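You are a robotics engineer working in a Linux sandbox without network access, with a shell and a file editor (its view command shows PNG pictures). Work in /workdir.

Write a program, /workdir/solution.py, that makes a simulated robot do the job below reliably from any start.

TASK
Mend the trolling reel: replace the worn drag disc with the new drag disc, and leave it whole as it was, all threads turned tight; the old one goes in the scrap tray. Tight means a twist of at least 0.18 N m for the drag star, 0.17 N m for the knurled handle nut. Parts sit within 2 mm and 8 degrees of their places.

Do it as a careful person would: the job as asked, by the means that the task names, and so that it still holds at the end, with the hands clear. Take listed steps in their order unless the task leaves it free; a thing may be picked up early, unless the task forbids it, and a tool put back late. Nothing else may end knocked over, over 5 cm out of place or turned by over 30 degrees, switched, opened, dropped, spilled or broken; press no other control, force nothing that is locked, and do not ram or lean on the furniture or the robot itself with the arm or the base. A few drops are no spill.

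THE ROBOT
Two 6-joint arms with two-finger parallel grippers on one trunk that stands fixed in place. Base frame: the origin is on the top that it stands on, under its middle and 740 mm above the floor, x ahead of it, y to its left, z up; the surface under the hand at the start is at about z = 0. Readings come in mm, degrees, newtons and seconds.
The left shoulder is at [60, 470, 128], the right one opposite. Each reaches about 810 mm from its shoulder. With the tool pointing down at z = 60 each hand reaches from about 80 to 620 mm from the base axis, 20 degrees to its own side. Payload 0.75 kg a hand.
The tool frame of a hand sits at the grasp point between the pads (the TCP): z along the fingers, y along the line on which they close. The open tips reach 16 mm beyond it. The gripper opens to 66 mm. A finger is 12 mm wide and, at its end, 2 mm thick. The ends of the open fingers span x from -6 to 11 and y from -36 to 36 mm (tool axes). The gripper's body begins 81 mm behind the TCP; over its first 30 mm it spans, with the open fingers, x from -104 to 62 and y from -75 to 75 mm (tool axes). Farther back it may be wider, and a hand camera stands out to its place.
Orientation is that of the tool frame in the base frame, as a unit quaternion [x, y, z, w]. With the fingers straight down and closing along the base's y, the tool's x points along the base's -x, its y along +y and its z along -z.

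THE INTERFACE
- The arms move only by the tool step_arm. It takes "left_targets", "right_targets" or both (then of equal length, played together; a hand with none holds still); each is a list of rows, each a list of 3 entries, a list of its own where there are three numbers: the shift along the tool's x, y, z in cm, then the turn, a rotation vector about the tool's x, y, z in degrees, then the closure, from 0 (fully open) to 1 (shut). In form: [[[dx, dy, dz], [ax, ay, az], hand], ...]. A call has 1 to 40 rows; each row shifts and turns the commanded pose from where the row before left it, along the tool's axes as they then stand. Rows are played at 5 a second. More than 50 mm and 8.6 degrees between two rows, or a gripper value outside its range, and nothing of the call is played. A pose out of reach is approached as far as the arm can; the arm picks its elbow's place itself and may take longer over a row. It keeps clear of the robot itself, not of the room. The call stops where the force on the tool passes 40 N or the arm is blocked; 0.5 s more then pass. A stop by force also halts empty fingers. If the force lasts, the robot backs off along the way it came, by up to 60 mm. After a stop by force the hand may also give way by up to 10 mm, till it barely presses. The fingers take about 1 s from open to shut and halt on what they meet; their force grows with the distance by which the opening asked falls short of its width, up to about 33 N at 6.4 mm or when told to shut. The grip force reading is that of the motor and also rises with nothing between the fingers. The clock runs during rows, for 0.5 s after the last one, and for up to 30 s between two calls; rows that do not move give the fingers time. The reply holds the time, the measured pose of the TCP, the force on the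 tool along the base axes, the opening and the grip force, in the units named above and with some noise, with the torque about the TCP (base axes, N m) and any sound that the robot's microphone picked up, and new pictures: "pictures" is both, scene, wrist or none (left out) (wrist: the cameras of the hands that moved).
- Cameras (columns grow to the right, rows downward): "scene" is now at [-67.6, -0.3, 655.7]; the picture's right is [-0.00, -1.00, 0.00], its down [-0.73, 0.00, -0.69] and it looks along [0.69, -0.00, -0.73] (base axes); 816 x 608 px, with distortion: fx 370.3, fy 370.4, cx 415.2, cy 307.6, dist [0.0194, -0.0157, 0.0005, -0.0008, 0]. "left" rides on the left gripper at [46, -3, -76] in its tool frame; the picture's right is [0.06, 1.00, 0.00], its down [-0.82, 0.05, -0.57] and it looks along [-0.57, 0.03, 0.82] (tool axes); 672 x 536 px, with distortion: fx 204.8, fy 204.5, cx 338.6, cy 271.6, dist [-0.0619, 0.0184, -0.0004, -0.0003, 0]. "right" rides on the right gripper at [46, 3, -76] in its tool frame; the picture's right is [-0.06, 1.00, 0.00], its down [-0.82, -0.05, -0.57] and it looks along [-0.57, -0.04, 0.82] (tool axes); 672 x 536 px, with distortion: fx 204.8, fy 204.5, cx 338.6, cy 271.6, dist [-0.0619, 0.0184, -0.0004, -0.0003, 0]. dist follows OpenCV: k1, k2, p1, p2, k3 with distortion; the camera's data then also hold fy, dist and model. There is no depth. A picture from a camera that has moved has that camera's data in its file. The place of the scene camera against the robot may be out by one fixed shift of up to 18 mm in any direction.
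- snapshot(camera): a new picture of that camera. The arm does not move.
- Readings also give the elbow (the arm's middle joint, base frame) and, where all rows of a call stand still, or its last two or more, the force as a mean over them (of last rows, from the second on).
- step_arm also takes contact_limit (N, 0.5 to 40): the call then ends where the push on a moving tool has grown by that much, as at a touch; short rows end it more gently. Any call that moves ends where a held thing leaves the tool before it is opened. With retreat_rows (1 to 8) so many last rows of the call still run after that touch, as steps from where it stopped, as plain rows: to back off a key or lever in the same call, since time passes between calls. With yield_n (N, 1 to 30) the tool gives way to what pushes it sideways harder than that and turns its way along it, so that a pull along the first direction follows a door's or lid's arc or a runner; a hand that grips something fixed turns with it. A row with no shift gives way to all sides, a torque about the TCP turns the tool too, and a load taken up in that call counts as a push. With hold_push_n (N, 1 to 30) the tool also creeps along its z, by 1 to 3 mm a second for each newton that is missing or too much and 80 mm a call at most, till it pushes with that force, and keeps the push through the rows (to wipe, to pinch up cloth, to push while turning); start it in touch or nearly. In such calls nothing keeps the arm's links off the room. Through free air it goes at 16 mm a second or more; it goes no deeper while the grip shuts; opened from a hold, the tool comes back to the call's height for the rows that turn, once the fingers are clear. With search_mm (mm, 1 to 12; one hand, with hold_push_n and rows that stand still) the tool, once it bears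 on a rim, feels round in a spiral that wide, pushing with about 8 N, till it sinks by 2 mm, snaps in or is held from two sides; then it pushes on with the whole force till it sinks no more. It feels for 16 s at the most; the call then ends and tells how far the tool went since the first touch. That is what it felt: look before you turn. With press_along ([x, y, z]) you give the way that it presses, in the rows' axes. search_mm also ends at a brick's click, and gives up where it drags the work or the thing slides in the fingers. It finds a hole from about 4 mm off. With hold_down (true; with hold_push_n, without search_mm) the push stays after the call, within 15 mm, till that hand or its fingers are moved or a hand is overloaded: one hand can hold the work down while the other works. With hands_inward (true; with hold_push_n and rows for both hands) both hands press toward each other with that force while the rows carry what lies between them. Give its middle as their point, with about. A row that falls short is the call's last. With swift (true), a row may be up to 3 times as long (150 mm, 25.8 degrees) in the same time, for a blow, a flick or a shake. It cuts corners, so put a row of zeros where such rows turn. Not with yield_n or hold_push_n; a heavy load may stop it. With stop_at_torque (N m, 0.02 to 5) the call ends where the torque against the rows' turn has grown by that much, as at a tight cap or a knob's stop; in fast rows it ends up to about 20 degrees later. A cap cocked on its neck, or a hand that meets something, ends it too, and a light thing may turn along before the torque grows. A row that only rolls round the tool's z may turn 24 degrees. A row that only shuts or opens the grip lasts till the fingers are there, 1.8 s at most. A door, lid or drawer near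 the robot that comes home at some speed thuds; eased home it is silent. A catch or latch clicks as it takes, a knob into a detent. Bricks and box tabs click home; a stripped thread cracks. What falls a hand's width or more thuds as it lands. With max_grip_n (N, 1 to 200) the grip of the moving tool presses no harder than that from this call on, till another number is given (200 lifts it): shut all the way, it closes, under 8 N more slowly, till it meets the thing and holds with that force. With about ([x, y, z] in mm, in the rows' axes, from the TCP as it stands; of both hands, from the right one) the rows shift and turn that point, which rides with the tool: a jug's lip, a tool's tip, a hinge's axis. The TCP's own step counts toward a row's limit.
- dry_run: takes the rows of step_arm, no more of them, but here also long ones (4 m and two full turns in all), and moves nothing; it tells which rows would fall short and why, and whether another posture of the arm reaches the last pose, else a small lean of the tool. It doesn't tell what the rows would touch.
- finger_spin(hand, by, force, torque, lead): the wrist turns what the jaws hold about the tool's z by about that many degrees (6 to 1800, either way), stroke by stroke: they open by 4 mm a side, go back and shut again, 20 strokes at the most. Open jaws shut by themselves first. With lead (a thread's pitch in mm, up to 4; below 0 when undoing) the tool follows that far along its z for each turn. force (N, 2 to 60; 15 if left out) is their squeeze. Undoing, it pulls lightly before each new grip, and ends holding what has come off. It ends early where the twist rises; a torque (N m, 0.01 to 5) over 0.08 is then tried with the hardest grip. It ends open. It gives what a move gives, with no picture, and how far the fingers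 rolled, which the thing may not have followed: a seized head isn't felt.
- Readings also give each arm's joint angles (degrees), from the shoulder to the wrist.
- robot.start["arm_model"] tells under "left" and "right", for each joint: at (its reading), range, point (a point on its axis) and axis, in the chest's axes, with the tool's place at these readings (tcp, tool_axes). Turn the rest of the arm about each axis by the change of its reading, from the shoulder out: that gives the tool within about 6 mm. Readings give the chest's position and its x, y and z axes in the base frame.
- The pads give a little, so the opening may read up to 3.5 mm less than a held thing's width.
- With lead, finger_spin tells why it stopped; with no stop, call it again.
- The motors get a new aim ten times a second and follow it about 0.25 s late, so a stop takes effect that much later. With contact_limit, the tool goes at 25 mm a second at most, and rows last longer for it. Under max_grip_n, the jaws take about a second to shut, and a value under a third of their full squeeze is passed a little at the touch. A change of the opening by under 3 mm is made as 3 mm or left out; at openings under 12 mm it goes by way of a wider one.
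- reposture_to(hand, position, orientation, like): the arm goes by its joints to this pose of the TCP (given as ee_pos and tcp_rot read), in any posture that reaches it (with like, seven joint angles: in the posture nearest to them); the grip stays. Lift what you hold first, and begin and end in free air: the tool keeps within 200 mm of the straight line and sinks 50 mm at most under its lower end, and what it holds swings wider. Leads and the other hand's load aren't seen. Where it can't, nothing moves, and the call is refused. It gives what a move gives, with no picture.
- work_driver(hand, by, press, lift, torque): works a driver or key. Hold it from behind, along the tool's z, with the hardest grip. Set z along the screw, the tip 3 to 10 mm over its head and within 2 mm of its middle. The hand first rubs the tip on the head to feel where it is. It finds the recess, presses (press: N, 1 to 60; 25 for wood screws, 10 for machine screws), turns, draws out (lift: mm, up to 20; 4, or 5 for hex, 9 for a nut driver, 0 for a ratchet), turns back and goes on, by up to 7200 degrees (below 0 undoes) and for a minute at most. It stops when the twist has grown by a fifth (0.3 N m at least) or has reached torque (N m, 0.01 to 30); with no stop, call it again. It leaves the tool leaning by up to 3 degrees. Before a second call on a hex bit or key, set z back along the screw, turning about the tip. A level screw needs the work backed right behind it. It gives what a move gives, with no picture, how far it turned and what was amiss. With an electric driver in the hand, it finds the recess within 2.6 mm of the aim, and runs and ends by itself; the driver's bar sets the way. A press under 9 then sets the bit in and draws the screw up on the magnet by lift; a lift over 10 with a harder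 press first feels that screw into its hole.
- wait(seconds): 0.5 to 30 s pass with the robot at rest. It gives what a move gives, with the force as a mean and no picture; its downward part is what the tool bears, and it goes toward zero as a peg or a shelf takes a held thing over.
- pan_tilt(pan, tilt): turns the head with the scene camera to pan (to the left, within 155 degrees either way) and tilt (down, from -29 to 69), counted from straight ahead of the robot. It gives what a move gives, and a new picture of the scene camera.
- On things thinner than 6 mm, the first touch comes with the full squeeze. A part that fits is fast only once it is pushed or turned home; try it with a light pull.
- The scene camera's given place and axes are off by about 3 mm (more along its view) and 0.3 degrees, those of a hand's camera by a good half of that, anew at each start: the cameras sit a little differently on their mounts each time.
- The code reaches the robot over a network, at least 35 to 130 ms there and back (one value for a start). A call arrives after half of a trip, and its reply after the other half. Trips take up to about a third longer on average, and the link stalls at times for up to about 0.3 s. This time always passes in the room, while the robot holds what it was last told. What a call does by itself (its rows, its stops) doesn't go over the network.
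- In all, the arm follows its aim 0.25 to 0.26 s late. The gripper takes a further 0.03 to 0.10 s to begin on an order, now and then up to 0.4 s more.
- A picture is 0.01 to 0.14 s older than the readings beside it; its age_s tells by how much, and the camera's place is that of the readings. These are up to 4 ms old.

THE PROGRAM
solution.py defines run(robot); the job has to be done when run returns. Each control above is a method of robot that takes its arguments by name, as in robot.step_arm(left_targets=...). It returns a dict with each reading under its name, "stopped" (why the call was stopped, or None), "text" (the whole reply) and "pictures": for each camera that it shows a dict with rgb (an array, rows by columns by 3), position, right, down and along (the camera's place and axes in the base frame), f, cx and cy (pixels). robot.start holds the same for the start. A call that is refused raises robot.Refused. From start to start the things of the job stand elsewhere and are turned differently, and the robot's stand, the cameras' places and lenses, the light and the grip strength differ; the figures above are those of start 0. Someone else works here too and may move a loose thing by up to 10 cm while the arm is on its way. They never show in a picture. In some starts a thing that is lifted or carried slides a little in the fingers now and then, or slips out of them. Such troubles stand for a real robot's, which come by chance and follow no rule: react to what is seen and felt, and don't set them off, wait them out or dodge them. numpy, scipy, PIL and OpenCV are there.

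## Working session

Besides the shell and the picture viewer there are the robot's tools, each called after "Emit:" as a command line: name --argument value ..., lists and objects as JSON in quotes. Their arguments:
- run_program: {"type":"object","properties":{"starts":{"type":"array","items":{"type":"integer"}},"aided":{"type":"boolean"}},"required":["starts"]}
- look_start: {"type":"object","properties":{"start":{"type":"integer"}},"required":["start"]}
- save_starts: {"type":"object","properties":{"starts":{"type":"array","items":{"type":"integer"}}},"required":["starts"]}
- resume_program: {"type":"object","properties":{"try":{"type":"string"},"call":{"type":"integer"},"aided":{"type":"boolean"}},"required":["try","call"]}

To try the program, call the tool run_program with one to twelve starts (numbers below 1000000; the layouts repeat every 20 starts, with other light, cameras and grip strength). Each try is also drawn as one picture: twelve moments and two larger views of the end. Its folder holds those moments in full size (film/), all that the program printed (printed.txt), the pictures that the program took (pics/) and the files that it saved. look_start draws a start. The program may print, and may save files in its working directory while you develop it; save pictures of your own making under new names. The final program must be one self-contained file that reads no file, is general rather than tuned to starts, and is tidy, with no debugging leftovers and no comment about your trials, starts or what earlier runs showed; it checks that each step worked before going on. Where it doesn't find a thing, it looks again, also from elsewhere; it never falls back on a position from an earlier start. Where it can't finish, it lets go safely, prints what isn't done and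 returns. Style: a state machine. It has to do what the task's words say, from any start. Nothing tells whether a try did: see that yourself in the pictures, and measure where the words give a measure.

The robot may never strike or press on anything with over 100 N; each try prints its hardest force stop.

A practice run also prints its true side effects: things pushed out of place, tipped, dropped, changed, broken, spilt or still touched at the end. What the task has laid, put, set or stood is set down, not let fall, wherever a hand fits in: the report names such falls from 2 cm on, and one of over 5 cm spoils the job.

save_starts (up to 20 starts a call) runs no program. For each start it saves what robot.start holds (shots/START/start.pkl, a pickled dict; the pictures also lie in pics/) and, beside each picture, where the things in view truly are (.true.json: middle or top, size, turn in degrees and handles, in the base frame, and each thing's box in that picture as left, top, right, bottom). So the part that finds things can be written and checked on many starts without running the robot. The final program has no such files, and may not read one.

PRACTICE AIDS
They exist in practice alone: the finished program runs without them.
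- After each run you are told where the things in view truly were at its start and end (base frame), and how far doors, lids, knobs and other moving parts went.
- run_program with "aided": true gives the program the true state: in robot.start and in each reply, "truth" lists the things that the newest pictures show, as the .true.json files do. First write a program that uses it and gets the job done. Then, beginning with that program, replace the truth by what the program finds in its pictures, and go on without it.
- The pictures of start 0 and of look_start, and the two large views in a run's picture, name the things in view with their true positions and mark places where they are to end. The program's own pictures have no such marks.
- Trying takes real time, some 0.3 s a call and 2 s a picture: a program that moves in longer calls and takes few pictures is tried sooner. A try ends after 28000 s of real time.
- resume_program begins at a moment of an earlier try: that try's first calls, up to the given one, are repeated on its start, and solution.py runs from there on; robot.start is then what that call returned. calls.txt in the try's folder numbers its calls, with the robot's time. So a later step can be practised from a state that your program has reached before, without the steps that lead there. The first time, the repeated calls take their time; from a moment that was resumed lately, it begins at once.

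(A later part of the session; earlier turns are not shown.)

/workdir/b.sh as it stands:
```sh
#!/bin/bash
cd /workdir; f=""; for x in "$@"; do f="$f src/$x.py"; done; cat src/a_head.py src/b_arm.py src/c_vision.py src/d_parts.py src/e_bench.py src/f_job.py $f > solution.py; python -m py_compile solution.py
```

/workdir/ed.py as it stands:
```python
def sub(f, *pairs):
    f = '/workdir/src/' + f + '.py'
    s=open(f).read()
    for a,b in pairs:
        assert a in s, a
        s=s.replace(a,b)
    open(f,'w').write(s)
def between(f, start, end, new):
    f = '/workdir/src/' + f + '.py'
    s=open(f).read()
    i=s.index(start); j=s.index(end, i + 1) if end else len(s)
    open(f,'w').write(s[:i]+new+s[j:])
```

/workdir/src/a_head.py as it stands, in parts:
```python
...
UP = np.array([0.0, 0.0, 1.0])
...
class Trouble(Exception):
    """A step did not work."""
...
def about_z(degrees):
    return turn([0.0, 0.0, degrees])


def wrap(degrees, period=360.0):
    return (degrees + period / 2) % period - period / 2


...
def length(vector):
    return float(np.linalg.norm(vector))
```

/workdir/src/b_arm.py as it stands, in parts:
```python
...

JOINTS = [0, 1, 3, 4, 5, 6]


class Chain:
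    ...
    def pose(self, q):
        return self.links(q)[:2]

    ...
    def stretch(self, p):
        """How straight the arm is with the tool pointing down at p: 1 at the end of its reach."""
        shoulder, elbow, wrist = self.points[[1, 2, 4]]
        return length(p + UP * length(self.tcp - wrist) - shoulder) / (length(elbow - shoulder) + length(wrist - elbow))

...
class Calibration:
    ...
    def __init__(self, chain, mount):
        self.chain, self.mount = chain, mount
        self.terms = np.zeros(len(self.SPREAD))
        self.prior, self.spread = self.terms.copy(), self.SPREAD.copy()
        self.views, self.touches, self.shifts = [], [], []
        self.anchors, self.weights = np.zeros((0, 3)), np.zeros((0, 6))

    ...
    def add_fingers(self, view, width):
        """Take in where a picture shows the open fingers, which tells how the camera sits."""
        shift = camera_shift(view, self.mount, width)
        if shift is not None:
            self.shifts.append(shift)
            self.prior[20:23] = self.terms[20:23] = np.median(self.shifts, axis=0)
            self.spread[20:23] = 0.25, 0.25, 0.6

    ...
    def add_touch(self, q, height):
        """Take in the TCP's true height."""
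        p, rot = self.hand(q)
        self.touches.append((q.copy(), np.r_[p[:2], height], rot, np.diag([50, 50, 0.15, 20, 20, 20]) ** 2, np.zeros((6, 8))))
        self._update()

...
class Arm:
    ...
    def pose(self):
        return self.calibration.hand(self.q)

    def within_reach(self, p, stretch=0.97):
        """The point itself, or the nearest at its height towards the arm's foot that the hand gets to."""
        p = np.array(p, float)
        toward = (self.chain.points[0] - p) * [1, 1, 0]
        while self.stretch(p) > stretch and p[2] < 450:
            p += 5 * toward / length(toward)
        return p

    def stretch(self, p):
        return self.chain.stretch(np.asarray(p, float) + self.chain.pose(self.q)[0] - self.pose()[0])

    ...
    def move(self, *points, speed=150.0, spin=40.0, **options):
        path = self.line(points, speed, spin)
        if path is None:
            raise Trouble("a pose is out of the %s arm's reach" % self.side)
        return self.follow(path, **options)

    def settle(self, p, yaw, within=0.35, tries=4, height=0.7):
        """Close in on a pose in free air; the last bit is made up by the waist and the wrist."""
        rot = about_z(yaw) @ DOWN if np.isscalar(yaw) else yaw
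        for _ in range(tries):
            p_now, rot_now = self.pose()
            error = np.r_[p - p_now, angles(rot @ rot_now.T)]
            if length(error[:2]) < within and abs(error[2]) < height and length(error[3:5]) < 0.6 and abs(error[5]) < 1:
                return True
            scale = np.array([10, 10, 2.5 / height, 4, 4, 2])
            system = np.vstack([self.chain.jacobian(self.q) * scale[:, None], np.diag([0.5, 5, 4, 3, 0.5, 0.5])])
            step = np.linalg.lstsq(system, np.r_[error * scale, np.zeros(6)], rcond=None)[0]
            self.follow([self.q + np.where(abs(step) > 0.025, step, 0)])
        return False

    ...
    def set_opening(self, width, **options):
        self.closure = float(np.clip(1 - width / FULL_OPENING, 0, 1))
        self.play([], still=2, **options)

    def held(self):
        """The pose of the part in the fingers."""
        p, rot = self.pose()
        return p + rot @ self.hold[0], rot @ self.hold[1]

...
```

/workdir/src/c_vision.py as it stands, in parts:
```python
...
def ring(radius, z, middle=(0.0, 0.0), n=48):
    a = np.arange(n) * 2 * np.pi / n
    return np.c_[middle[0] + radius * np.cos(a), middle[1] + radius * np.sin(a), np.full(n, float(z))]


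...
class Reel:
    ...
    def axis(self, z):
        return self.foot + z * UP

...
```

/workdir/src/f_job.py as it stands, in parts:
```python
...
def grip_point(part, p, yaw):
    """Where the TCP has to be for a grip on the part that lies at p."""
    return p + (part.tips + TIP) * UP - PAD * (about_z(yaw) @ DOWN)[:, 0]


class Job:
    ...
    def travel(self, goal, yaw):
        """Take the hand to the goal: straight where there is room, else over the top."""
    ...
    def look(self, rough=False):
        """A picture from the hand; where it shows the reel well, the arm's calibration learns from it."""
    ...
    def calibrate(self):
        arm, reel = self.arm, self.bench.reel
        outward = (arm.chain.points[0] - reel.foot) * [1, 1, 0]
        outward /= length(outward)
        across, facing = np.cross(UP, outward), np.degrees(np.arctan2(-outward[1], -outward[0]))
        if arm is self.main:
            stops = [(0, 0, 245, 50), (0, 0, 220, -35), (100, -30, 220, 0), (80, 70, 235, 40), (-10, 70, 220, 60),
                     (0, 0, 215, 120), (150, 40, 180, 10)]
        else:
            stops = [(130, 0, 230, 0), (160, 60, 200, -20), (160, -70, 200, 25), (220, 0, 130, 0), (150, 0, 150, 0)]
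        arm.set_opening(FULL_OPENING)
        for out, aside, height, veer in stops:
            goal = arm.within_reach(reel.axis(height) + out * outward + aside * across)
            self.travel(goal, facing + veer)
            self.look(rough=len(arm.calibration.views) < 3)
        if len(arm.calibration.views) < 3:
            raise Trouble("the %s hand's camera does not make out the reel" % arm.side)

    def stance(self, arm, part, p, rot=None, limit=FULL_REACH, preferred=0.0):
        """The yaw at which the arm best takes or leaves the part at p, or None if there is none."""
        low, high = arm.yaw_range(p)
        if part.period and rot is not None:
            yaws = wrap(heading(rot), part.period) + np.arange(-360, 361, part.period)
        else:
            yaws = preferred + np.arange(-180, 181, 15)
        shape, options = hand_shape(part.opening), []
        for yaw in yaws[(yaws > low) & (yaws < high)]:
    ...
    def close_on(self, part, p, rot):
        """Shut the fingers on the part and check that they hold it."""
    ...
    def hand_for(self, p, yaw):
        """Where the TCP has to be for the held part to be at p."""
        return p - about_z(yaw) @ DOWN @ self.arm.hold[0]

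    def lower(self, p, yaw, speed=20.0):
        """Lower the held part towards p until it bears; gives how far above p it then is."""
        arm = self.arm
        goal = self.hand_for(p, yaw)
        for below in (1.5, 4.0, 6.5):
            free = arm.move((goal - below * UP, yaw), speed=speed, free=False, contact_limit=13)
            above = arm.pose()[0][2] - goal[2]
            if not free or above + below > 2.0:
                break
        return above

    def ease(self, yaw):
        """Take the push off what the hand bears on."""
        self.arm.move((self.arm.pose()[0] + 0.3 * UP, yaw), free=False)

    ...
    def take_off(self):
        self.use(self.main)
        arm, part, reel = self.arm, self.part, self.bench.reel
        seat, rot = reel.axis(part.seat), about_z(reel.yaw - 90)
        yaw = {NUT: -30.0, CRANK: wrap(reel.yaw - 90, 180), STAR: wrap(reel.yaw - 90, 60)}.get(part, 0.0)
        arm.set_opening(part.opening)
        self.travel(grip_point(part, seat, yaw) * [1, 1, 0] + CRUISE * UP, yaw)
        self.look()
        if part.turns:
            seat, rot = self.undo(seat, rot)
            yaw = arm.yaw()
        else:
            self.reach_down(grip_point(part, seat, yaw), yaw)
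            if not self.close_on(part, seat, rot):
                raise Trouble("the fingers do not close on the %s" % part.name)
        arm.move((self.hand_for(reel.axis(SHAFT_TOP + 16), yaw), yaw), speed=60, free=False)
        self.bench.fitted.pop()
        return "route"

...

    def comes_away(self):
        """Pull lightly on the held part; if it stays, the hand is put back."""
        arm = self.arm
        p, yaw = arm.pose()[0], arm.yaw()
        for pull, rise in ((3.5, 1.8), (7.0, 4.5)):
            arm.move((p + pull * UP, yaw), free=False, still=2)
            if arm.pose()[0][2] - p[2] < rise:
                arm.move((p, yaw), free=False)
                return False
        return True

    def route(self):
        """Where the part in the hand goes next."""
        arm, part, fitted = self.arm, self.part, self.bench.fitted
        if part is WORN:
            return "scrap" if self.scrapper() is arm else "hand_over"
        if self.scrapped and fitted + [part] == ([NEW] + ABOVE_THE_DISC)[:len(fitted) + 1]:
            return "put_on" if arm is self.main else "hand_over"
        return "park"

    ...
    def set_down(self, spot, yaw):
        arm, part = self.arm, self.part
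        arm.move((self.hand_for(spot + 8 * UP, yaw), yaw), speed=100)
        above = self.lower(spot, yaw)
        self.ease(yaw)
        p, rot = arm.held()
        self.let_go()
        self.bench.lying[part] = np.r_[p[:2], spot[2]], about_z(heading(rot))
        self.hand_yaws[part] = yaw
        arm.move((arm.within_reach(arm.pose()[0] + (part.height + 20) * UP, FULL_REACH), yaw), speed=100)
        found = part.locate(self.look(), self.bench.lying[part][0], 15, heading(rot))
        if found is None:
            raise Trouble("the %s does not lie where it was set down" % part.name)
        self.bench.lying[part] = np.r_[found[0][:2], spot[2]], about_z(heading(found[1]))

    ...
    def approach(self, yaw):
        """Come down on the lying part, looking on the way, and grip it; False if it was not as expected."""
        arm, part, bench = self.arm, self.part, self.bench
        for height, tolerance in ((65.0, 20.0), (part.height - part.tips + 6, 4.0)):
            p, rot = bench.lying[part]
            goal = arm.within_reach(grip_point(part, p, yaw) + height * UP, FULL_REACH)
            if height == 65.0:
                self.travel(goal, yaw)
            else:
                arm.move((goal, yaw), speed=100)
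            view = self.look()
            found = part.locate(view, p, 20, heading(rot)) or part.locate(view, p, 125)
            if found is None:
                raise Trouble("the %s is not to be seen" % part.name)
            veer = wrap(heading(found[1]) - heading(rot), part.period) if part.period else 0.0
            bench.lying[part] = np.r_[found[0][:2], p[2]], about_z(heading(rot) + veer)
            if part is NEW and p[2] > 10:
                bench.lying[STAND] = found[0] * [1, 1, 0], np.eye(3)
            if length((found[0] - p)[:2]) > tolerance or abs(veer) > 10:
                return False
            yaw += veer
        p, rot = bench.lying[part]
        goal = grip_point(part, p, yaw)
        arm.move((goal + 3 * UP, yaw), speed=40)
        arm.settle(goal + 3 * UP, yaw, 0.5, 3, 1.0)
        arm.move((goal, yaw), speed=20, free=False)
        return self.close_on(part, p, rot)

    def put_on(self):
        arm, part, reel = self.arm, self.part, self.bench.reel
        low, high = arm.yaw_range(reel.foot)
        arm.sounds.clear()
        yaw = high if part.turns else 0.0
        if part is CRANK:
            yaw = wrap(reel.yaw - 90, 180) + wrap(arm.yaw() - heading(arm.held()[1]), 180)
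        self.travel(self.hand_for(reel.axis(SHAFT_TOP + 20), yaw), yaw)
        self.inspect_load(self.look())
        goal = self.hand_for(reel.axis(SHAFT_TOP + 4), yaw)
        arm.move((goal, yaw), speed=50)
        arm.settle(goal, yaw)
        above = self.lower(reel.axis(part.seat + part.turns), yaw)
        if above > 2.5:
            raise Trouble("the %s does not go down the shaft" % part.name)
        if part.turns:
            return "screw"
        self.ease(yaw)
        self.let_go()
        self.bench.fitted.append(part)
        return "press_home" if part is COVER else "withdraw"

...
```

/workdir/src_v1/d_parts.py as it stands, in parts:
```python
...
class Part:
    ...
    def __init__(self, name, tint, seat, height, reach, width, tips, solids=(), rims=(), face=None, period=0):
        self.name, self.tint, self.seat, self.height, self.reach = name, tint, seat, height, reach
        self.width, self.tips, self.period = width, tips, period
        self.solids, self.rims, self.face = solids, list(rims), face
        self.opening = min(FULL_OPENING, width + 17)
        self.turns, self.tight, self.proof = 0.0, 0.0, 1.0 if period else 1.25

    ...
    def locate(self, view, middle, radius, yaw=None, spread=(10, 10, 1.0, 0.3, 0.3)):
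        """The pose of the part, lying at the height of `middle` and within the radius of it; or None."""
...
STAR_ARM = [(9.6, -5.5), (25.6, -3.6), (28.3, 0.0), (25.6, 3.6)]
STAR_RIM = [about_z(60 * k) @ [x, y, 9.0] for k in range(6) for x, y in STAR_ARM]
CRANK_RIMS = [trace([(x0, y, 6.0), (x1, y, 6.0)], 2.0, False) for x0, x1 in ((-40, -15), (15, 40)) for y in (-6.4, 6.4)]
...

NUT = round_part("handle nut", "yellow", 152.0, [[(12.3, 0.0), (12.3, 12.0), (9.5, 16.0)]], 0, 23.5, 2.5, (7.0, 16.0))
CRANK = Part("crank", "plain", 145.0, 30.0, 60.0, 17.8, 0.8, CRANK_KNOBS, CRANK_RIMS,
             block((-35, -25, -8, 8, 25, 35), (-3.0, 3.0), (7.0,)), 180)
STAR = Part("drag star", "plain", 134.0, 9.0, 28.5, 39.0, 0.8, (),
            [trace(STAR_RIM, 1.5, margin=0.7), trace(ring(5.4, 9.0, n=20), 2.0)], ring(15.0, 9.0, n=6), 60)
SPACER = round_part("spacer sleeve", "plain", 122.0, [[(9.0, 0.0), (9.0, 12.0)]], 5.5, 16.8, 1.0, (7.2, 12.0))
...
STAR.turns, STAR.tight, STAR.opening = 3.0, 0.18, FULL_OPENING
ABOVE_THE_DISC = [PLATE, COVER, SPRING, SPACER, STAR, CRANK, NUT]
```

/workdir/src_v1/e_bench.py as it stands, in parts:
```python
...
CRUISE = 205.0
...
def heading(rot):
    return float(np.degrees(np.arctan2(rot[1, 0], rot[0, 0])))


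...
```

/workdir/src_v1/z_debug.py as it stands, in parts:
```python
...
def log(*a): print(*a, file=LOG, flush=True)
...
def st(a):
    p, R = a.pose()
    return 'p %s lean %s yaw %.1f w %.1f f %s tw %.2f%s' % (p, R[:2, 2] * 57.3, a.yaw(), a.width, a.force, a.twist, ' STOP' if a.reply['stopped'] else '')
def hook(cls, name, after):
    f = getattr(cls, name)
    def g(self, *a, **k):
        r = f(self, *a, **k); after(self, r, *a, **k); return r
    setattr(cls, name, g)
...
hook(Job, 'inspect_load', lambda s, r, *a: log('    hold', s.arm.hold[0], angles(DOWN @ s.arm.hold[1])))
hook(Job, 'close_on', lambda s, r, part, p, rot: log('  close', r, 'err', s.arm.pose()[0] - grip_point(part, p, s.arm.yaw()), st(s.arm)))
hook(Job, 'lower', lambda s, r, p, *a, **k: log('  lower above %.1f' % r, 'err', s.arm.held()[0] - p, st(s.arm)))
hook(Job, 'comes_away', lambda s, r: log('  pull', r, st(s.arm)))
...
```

```bash
cd /workdir; python - <<'E'
from ed import *
sub('b_arm', ("self.spread[20:23] = 0.25, 0.25, 0.6", "self.spread[20:23] = 0.3, 0.25, 0.9"),
 ("""        self.terms = np.zeros(len(self.SPREAD))
""", """        self.terms = np.r_[np.zeros(len(self.SPREAD) - 2), -0.3, -0.3]
"""),
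 ("within=0.35, tries=4, height=0.7", "within=0.4, tries=4, height=1.0"), ("length(error[3:5]) < 0.6", "length(error[3:5]) < 0.8"),
 ("while self.stretch(p) > stretch and p[2] < 450:", "p[0] = max(p[0], NEAREST)\n        while self.stretch(p) > stretch and p[2] < 450:"),
 ("JOINTS = [0, 1, 3, 4, 5, 6]\n", "JOINTS = [0, 1, 3, 4, 5, 6]\nNEAREST = 155.0\n"))
sub('d_parts', ("about_z(60 * k) @ [x, y, 9.0]", "about_z(60 * k + 30) @ [x, y, 9.0]"), ("28.5, 39.0, 0.8", "28.5, 55.0, 0.8"),
  ("ring(15.0, 9.0, n=6), 60)", "ring(15.0, 9.0, n=12)[1::2], 60)"), ("0, 23.5, 2.5, (7.0", "0, 23.5, 3.5, (7.0"),
  ("self.turns, self.tight, self.proof = 0.0, 0.0, 1.0 if period else 1.25", "self.turns = self.tight = self.flange = self.yaw = 0.0\n        self.proof = 1.0 if period else 1.25"),
  ("ABOVE_THE_DISC =", "PLATE.flange, CRANK.yaw = 4.0, -90.0\nABOVE_THE_DISC ="))
between('f_job', '    def lower(self', '    def ease(', '''    def bear_down(self, goal, yaw):
        """Lower the hand towards the goal until it does not follow any more; gives how far above the goal it then is."""
        arm = self.arm
        if arm.pose()[0][2] < goal[2] + 4 or arm.move((goal + 2 * UP, yaw), speed=25, free=False, contact_limit=13):
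            for below in np.arange(0.5, 12, 2.5):
                before = arm.pose()[0][2]
                arm.move((goal - below * UP, yaw), speed=20, free=False, still=2)
                if before - arm.pose()[0][2] < 0.7 and arm.force[2] > 4:
                    break
        return arm.pose()[0][2] - goal[2]

    def feel_height(self, goal, yaw):
        """Touch down with the fingertips, which puts the TCP at the goal's height; tells whether it was there."""
        above = self.bear_down(goal, yaw)
        if abs(above) < 6:
            self.arm.calibration.add_touch(self.arm.q, goal[2])
        return abs(above) < 6

''')
between('f_job', '    def comes_away(', '    def route(', '''    def comes_away(self):
        """Pull lightly on the held part; if it stays, the hand is put back."""
        arm = self.arm
        p, yaw = arm.pose()[0], arm.yaw()
        arm.move((p + 6 * UP, yaw), free=False, still=2)
        if arm.pose()[0][2] - p[2] > 2.2:
            return True
        arm.move((p, yaw), free=False)
        return False

''')
sub('f_job', ("above = self.lower(spot, yaw)", "self.bear_down(self.hand_for(spot, yaw), yaw)"),
 ("above = self.lower(reel.axis(part.seat + part.turns), yaw)", "above = self.bear_down(self.hand_for(reel.axis(part.seat + part.turns), yaw), yaw)"),
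 ('''make out the reel" % arm.side)
''', '''make out the reel" % arm.side)
        if arm is self.main:
            top = grip_point(NUT, reel.axis(NUT.seat + NUT.height - NUT.tips), facing)
            arm.set_opening(12)
            self.travel(top * [1, 1, 0] + CRUISE * UP, facing)
            arm.move((top + 8 * UP, facing), speed=50)
            if not self.feel_height(top, facing):
                raise Trouble("the handle nut is not felt where it was seen")
            arm.move((top * [1, 1, 0] + CRUISE * UP, facing), speed=60, free=False)
'''),
 ('''        seat, rot = reel.axis(part.seat), about_z(reel.yaw - 90)
        yaw = {NUT: -30.0, CRANK: wrap(reel.yaw - 90, 180), STAR: wrap(reel.yaw - 90, 60)}.get(part, 0.0)
''', '''        seat, rot = reel.axis(part.seat), about_z(reel.yaw + part.yaw)
        yaw = wrap(heading(rot), part.period) if part.period else 0.0
'''),
 ('''        self.look()
        if part.turns:
            seat, rot''', '''        part.locate(self.look(), seat, 8)
        if part.turns:
            seat, rot'''),
 ('''        arm.move((goal + 3 * UP, yaw), speed=40)
        arm.settle(goal + 3 * UP, yaw, 0.5, 3, 1.0)
        arm.move((goal, yaw), speed=20, free=False)
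        return self.close_on(part, p, rot)
''', '''        arm.move((goal + 4 * UP, yaw), speed=40)
        arm.settle(goal + 4 * UP, yaw, 0.5, 3, 1.5)
        if p[2] < 2 and not self.feel_height(goal + (part.flange - part.tips) * UP, yaw):
            return False
        arm.move((goal, yaw), speed=20, free=False)
        return self.close_on(part, p, rot)
'''),
 ("yaw = wrap(reel.yaw - 90, 180) +", "yaw = wrap(reel.yaw + part.yaw, 180) +"))
sub('z_debug', ("hook(Job, 'lower', lambda s, r, p, *a, **k: log('  lower above %.1f' % r, 'err', s.arm.held()[0] - p, st(s.arm)))", "hook(Job, 'bear_down', lambda s, r, p, *a, **k: log('  bear above %.1f' % r, 'err', s.arm.pose()[0] - p, st(s.arm)))\nhook(Arm, 'set_opening', lambda s, r, w, **k: w == 0 and WIDTH.__setitem__(0, s.width)); WIDTH = [0]"),
 ("log('  close', r,", "log('  close', r, WIDTH,"))
E
./b.sh z_debug
```

```text
(no output)
```

Emit:
run_program --starts '[0,1,2,3,4,5]' --aided true

```text
start 0: the program ran to its end; ended at 524 s after 366 calls; force stops 0; side effects: none; picture: runs/023_start0/film.png
truly, at the start (base frame, mm): new drag disc middle [262.0, 64.0, 19.0], turned -88.0 degrees; drag spring stack middle [300.0, 200.0, 118.0], turned -90.0 degrees; crank handle middle [300.0, 200.0, 160.0], turned -90.0 degrees; gear cover middle [300.0, 200.0, 99.0], turned -90.0 degrees; drag star middle [300.0, 200.0, 138.0], turned -90.0 degrees; knurled handle nut middle [300.0, 200.0, 160.0], turned -90.0 degrees; scrap tray top [372.0, -72.0, 4.0], turned -106.0 degrees; white stand middle [262.0, 64.0, 8.0], turned -88.0 degrees; leaflet middle [613.0, 183.0, 133.0], turned -98.0 degrees
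truly, at the end (base frame, mm): main gear middle [300.0, 200.0, 92.0], turned -90.0 degrees; new drag disc middle [300.0, 200.0, 99.0], turned -88.0 degrees; pressure plate middle [337.0, 504.0, 6.0], turned -90.0 degrees; drag spring stack middle [201.0, 348.0, 4.0], turned -45.0 degrees; spacer sleeve middle [339.0, 348.0, 6.0], turned -90.0 degrees; crank handle middle [260.0, 396.0, 15.0], turned 0.0 degrees; gear cover middle [350.0, 446.0, 11.0], turned -90.0 degrees; drag star middle [258.0, 464.0, 5.0], turned -93.0 degrees; knurled handle nut middle [259.0, 346.0, 8.0], turned -128.0 degrees; worn drag disc middle [375.0, -70.0, 7.0], turned -90.0 degrees; scrap tray top [372.0, -72.0, 4.0], turned -106.0 degrees
.py", line 1011, in run
    state = getattr(self, state)()
  File "solution.py", line 1575, in g
    try: return f(self)
                ~^^^^^^
  File "solution.py", line 1361, in fetch
    if self.approach(yaw):
       ~~~~~~~~~~~~~^^^^^
  File "solution.py", line 1381, in approach
    raise Trouble("the %s is not to be seen" % part.name)
<run_path>.Trouble: the pressure plate is not to be seen

start 1: the program ran to its end; ended at 156 s after 91 calls; force stops 0; side effects: none; picture: runs/023_start1/film.png
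truly, at the start (base frame, mm): new drag disc middle [205.0, -83.0, 19.0], turned -85.0 degrees; drag spring stack middle [250.0, 50.0, 118.0], turned -90.0 degrees; crank handle middle [250.0, 50.0, 160.0], turned -90.0 degrees; gear cover middle [250.0, 50.0, 99.0], turned -90.0 degrees; drag star middle [250.0, 50.0, 138.0], turned -90.0 degrees; knurled handle nut middle [250.0, 50.0, 160.0], turned -90.0 degrees; scrap tray top [196.0, -238.0, 4.0], turned -97.0 degrees; scrap tray middle [196.0, -238.0, 11.0], turned -97.0 degrees; white stand middle [205.0, -83.0, 8.0], turned -85.0 degrees; leaflet middle [593.0, 63.0, 133.0], turned -107.0 degrees
truly, at the end (base frame, mm): new drag disc middle [205.0, -83.0, 19.0], turned -85.0 degrees; drag spring stack middle [250.0, 50.0, 118.0], turned -90.0 degrees; crank handle middle [250.0, 50.0, 160.0], turned -90.0 degrees; gear cover middle [250.0, 50.0, 99.0], turned -90.0 degrees; drag star middle [250.0, 50.0, 138.0], turned -90.0 degrees; knurled handle nut middle [249.0, 48.0, 168.0], turned 10.0 degrees; scrap tray top [196.0, -238.0, 4.0], turned -97.0 degrees; white stand middle [205.0, -83.0, 8.0], turned -85.0 degrees; leaflet middle [593.0, 63.0, 133.0], turned -107.0 degrees; scrap tray middle [196.0, -238.0, 11.0], turned -97.0 degrees
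^^^^^^^^^^^^
  File "solution.py", line 1033, in travel
    if not arm.follow(path):
           ~~~~~~~~~~^^^^^^
  File "solution.py", line 372, in follow
    done = self.play(commands, still, **options)
  File "solution.py", line 323, in play
    if not self.step(batch, **options):
           ~~~~~~~~~^^^^^^^^^^^^^^^^^^
  File "solution.py", line 334, in step
    raise Dropped
<run_path>.Dropped

start 2: the program ran to its end; ended at 17 s after 10 calls; force stops 0; side effects: none; picture: runs/023_start2/film.png
truly, at the start (base frame, mm): new drag disc middle [161.0, -95.0, 19.0], turned -74.0 degrees; drag spring stack middle [200.0, 100.0, 118.0], turned -90.0 degrees; spacer sleeve middle [200.0, 100.0, 128.0], turned -90.0 degrees; crank handle middle [200.0, 100.0, 160.0], turned -90.0 degrees; gear cover middle [200.0, 100.0, 99.0], turned -90.0 degrees; drag star middle [200.0, 100.0, 138.0], turned -90.0 degrees; knurled handle nut middle [200.0, 100.0, 160.0], turned -90.0 degrees; scrap tray top [328.0, -52.0, 4.0], turned -64.0 degrees; leaflet middle [568.0, 118.0, 133.0], turned -106.0 degrees; reel grease tub middle [620.0, -420.0, 23.0], turned -90.0 degrees
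truly, at the end (base frame, mm): new drag disc middle [161.0, -95.0, 19.0], turned -74.0 degrees; drag spring stack middle [200.0, 100.0, 118.0], turned -90.0 degrees; crank handle middle [200.0, 100.0, 160.0], turned -90.0 degrees; gear cover middle [200.0, 100.0, 99.0], turned -90.0 degrees; drag star middle [200.0, 100.0, 138.0], turned -90.0 degrees; knurled handle nut middle [200.0, 100.0, 160.0], turned -90.0 degrees; scrap tray top [328.0, -52.0, 4.0], turned -64.0 degrees; white stand middle [161.0, -95.0, 8.0], turned -74.0 degrees; scrap tray middle [328.0, -52.0, 11.0], turned -64.0 degrees; leaflet middle [568.0, 118.0, 133.0], turned -106.0 degrees; reel grease tub middle [620.0, -420.0, 23.0], turned -90.0 degrees
f.use(self.main)
    ~~~~~~~~^^^^^^^^^^^
  File "solution.py", line 1066, in use
    self.calibrate()
    ~~~~~~~~~~~~~~^^
  File "solution.py", line 1081, in calibrate
    self.travel(goal, facing + veer)
    ~~~~~~~~~~~^^^^^^^^^^^^^^^^^^^^^
  File "solution.py", line 1036, in travel
    raise Trouble("the %s hand finds no free way" % arm.side)
<run_path>.Trouble: the left hand finds no free way

start 3: the program ran to its end; ended at 830 s after 581 calls; force stops 0; side effects: reel handle is still touched; picture: runs/023_start3/film.png
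truly, at the start (base frame, mm): new drag disc middle [231.0, 86.0, 19.0], turned -90.0 degrees; drag spring stack middle [300.0, 200.0, 118.0], turned -90.0 degrees; crank handle middle [300.0, 200.0, 160.0], turned -90.0 degrees; gear cover middle [300.0, 200.0, 99.0], turned -90.0 degrees; drag star middle [300.0, 200.0, 138.0], turned -90.0 degrees; knurled handle nut middle [300.0, 200.0, 160.0], turned -90.0 degrees; scrap tray top [318.0, -80.0, 4.0], turned -115.0 degrees; leaflet middle [561.0, 134.0, 133.0], turned -99.0 degrees; white stand middle [231.0, 86.0, 8.0], turned -90.0 degrees
truly, at the end (base frame, mm): drag spring stack middle [300.0, 200.0, 118.0], turned -90.0 degrees; crank handle middle [300.0, 202.0, 176.0], turned -90.0 degrees; gear cover middle [300.0, 200.0, 99.0], turned -85.0 degrees; drag star middle [300.0, 200.0, 138.0], turned -9.0 degrees; knurled handle nut middle [251.0, 347.0, 8.0], turned -123.0 degrees; worn drag disc middle [320.0, -79.0, 7.0], turned -90.0 degrees; scrap tray top [318.0, -80.0, 4.0], turned -115.0 degrees; white stand middle [231.0, 87.0, 8.0], turned -90.0 degrees; leaflet middle [561.0, 134.0, 133.0], turned -99.0 degrees; scrap tray middle [318.0, -80.0, 11.0], turned -115.0 degrees
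 in run
    JOB = Job(robot); JOB.run()
                      ~~~~~~~^^
  File "solution.py", line 1011, in run
    state = getattr(self, state)()
  File "solution.py", line 1575, in g
    try: return f(self)
                ~^^^^^^
  File "solution.py", line 1412, in put_on
    raise Trouble("the %s does not go down the shaft" % part.name)
<run_path>.Trouble: the crank does not go down the shaft

start 4: the program ran to its end; ended at 246 s after 150 calls; force stops 0; side effects: none; picture: runs/023_start4/film.png
truly, at the start (base frame, mm): new drag disc middle [356.0, -13.0, 19.0], turned -66.0 degrees; drag spring stack middle [300.0, 150.0, 118.0], turned -90.0 degrees; crank handle middle [300.0, 150.0, 160.0], turned -90.0 degrees; gear cover middle [300.0, 150.0, 99.0], turned -90.0 degrees; drag star middle [300.0, 150.0, 138.0], turned -90.0 degrees; knurled handle nut middle [300.0, 150.0, 160.0], turned -90.0 degrees; scrap tray top [367.0, -166.0, 4.0], turned -61.0 degrees; leaflet middle [535.0, 182.0, 133.0], turned -90.0 degrees; white stand middle [356.0, -13.0, 8.0], turned -66.0 degrees; scrap tray middle [367.0, -166.0, 11.0], turned -61.0 degrees
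truly, at the end (base frame, mm): new drag disc middle [356.0, -13.0, 19.0], turned -66.0 degrees; drag spring stack middle [300.0, 150.0, 118.0], turned -90.0 degrees; crank handle middle [271.0, 344.0, 15.0], turned 0.0 degrees; gear cover middle [300.0, 150.0, 99.0], turned -90.0 degrees; drag star middle [300.0, 150.0, 139.0], turned 167.0 degrees; knurled handle nut middle [269.0, 300.0, 8.0], turned -122.0 degrees; scrap tray top [367.0, -166.0, 4.0], turned -61.0 degrees; white stand middle [356.0, -13.0, 8.0], turned -66.0 degrees; leaflet middle [535.0, 182.0, 133.0], turned -90.0 degrees; scrap tray middle [367.0, -166.0, 11.0], turned -61.0 degrees
 getattr(self, state)()
  File "solution.py", line 1575, in g
    try: return f(self)
                ~^^^^^^
  File "solution.py", line 1207, in take_off
    seat, rot = self.undo(seat, rot)
                ~~~~~~~~~^^^^^^^^^^^
  File "solution.py", line 1239, in undo
    raise Trouble("the fingers do not close on the %s" % part.name)
<run_path>.Trouble: the fingers do not close on the drag star

start 5: the program ran to its end; ended at 253 s after 154 calls; force stops 0; side effects: none; picture: runs/023_start5/film.png
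truly, at the start (base frame, mm): new drag disc middle [327.0, -55.0, 19.0], turned -87.0 degrees; drag spring stack middle [250.0, 100.0, 118.0], turned -90.0 degrees; crank handle middle [250.0, 100.0, 160.0], turned -90.0 degrees; gear cover middle [250.0, 100.0, 99.0], turned -90.0 degrees; drag star middle [250.0, 100.0, 138.0], turned -90.0 degrees; knurled handle nut middle [250.0, 100.0, 160.0], turned -90.0 degrees; scrap tray top [248.0, -180.0, 4.0], turned -109.0 degrees; leaflet middle [514.0, 129.0, 133.0], turned -81.0 degrees; white stand middle [327.0, -55.0, 8.0], turned -87.0 degrees; scrap tray middle [248.0, -180.0, 11.0], turned -109.0 degrees
truly, at the end (base frame, mm): new drag disc middle [327.0, -55.0, 19.0], turned -87.0 degrees; drag spring stack middle [250.0, 100.0, 118.0], turned -90.0 degrees; crank handle middle [264.0, 295.0, 15.0], turned 0.0 degrees; gear cover middle [250.0, 100.0, 99.0], turned -90.0 degrees; drag star middle [250.0, 100.0, 141.0], turned 35.0 degrees; knurled handle nut middle [264.0, 247.0, 8.0], turned -108.0 degrees; scrap tray top [248.0, -180.0, 4.0], turned -109.0 degrees; white stand middle [327.0, -55.0, 8.0], turned -87.0 degrees; leaflet middle [514.0, 129.0, 133.0], turned -81.0 degrees; scrap tray middle [248.0, -180.0, 11.0], turned -109.0 degrees
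 getattr(self, state)()
  File "solution.py", line 1575, in g
    try: return f(self)
                ~^^^^^^
  File "solution.py", line 1207, in take_off
    seat, rot = self.undo(seat, rot)
                ~~~~~~~~~^^^^^^^^^^^
  File "solution.py", line 1239, in undo
    raise Trouble("the fingers do not close on the %s" % part.name)
<run_path>.Trouble: the fingers do not close on the drag star
```

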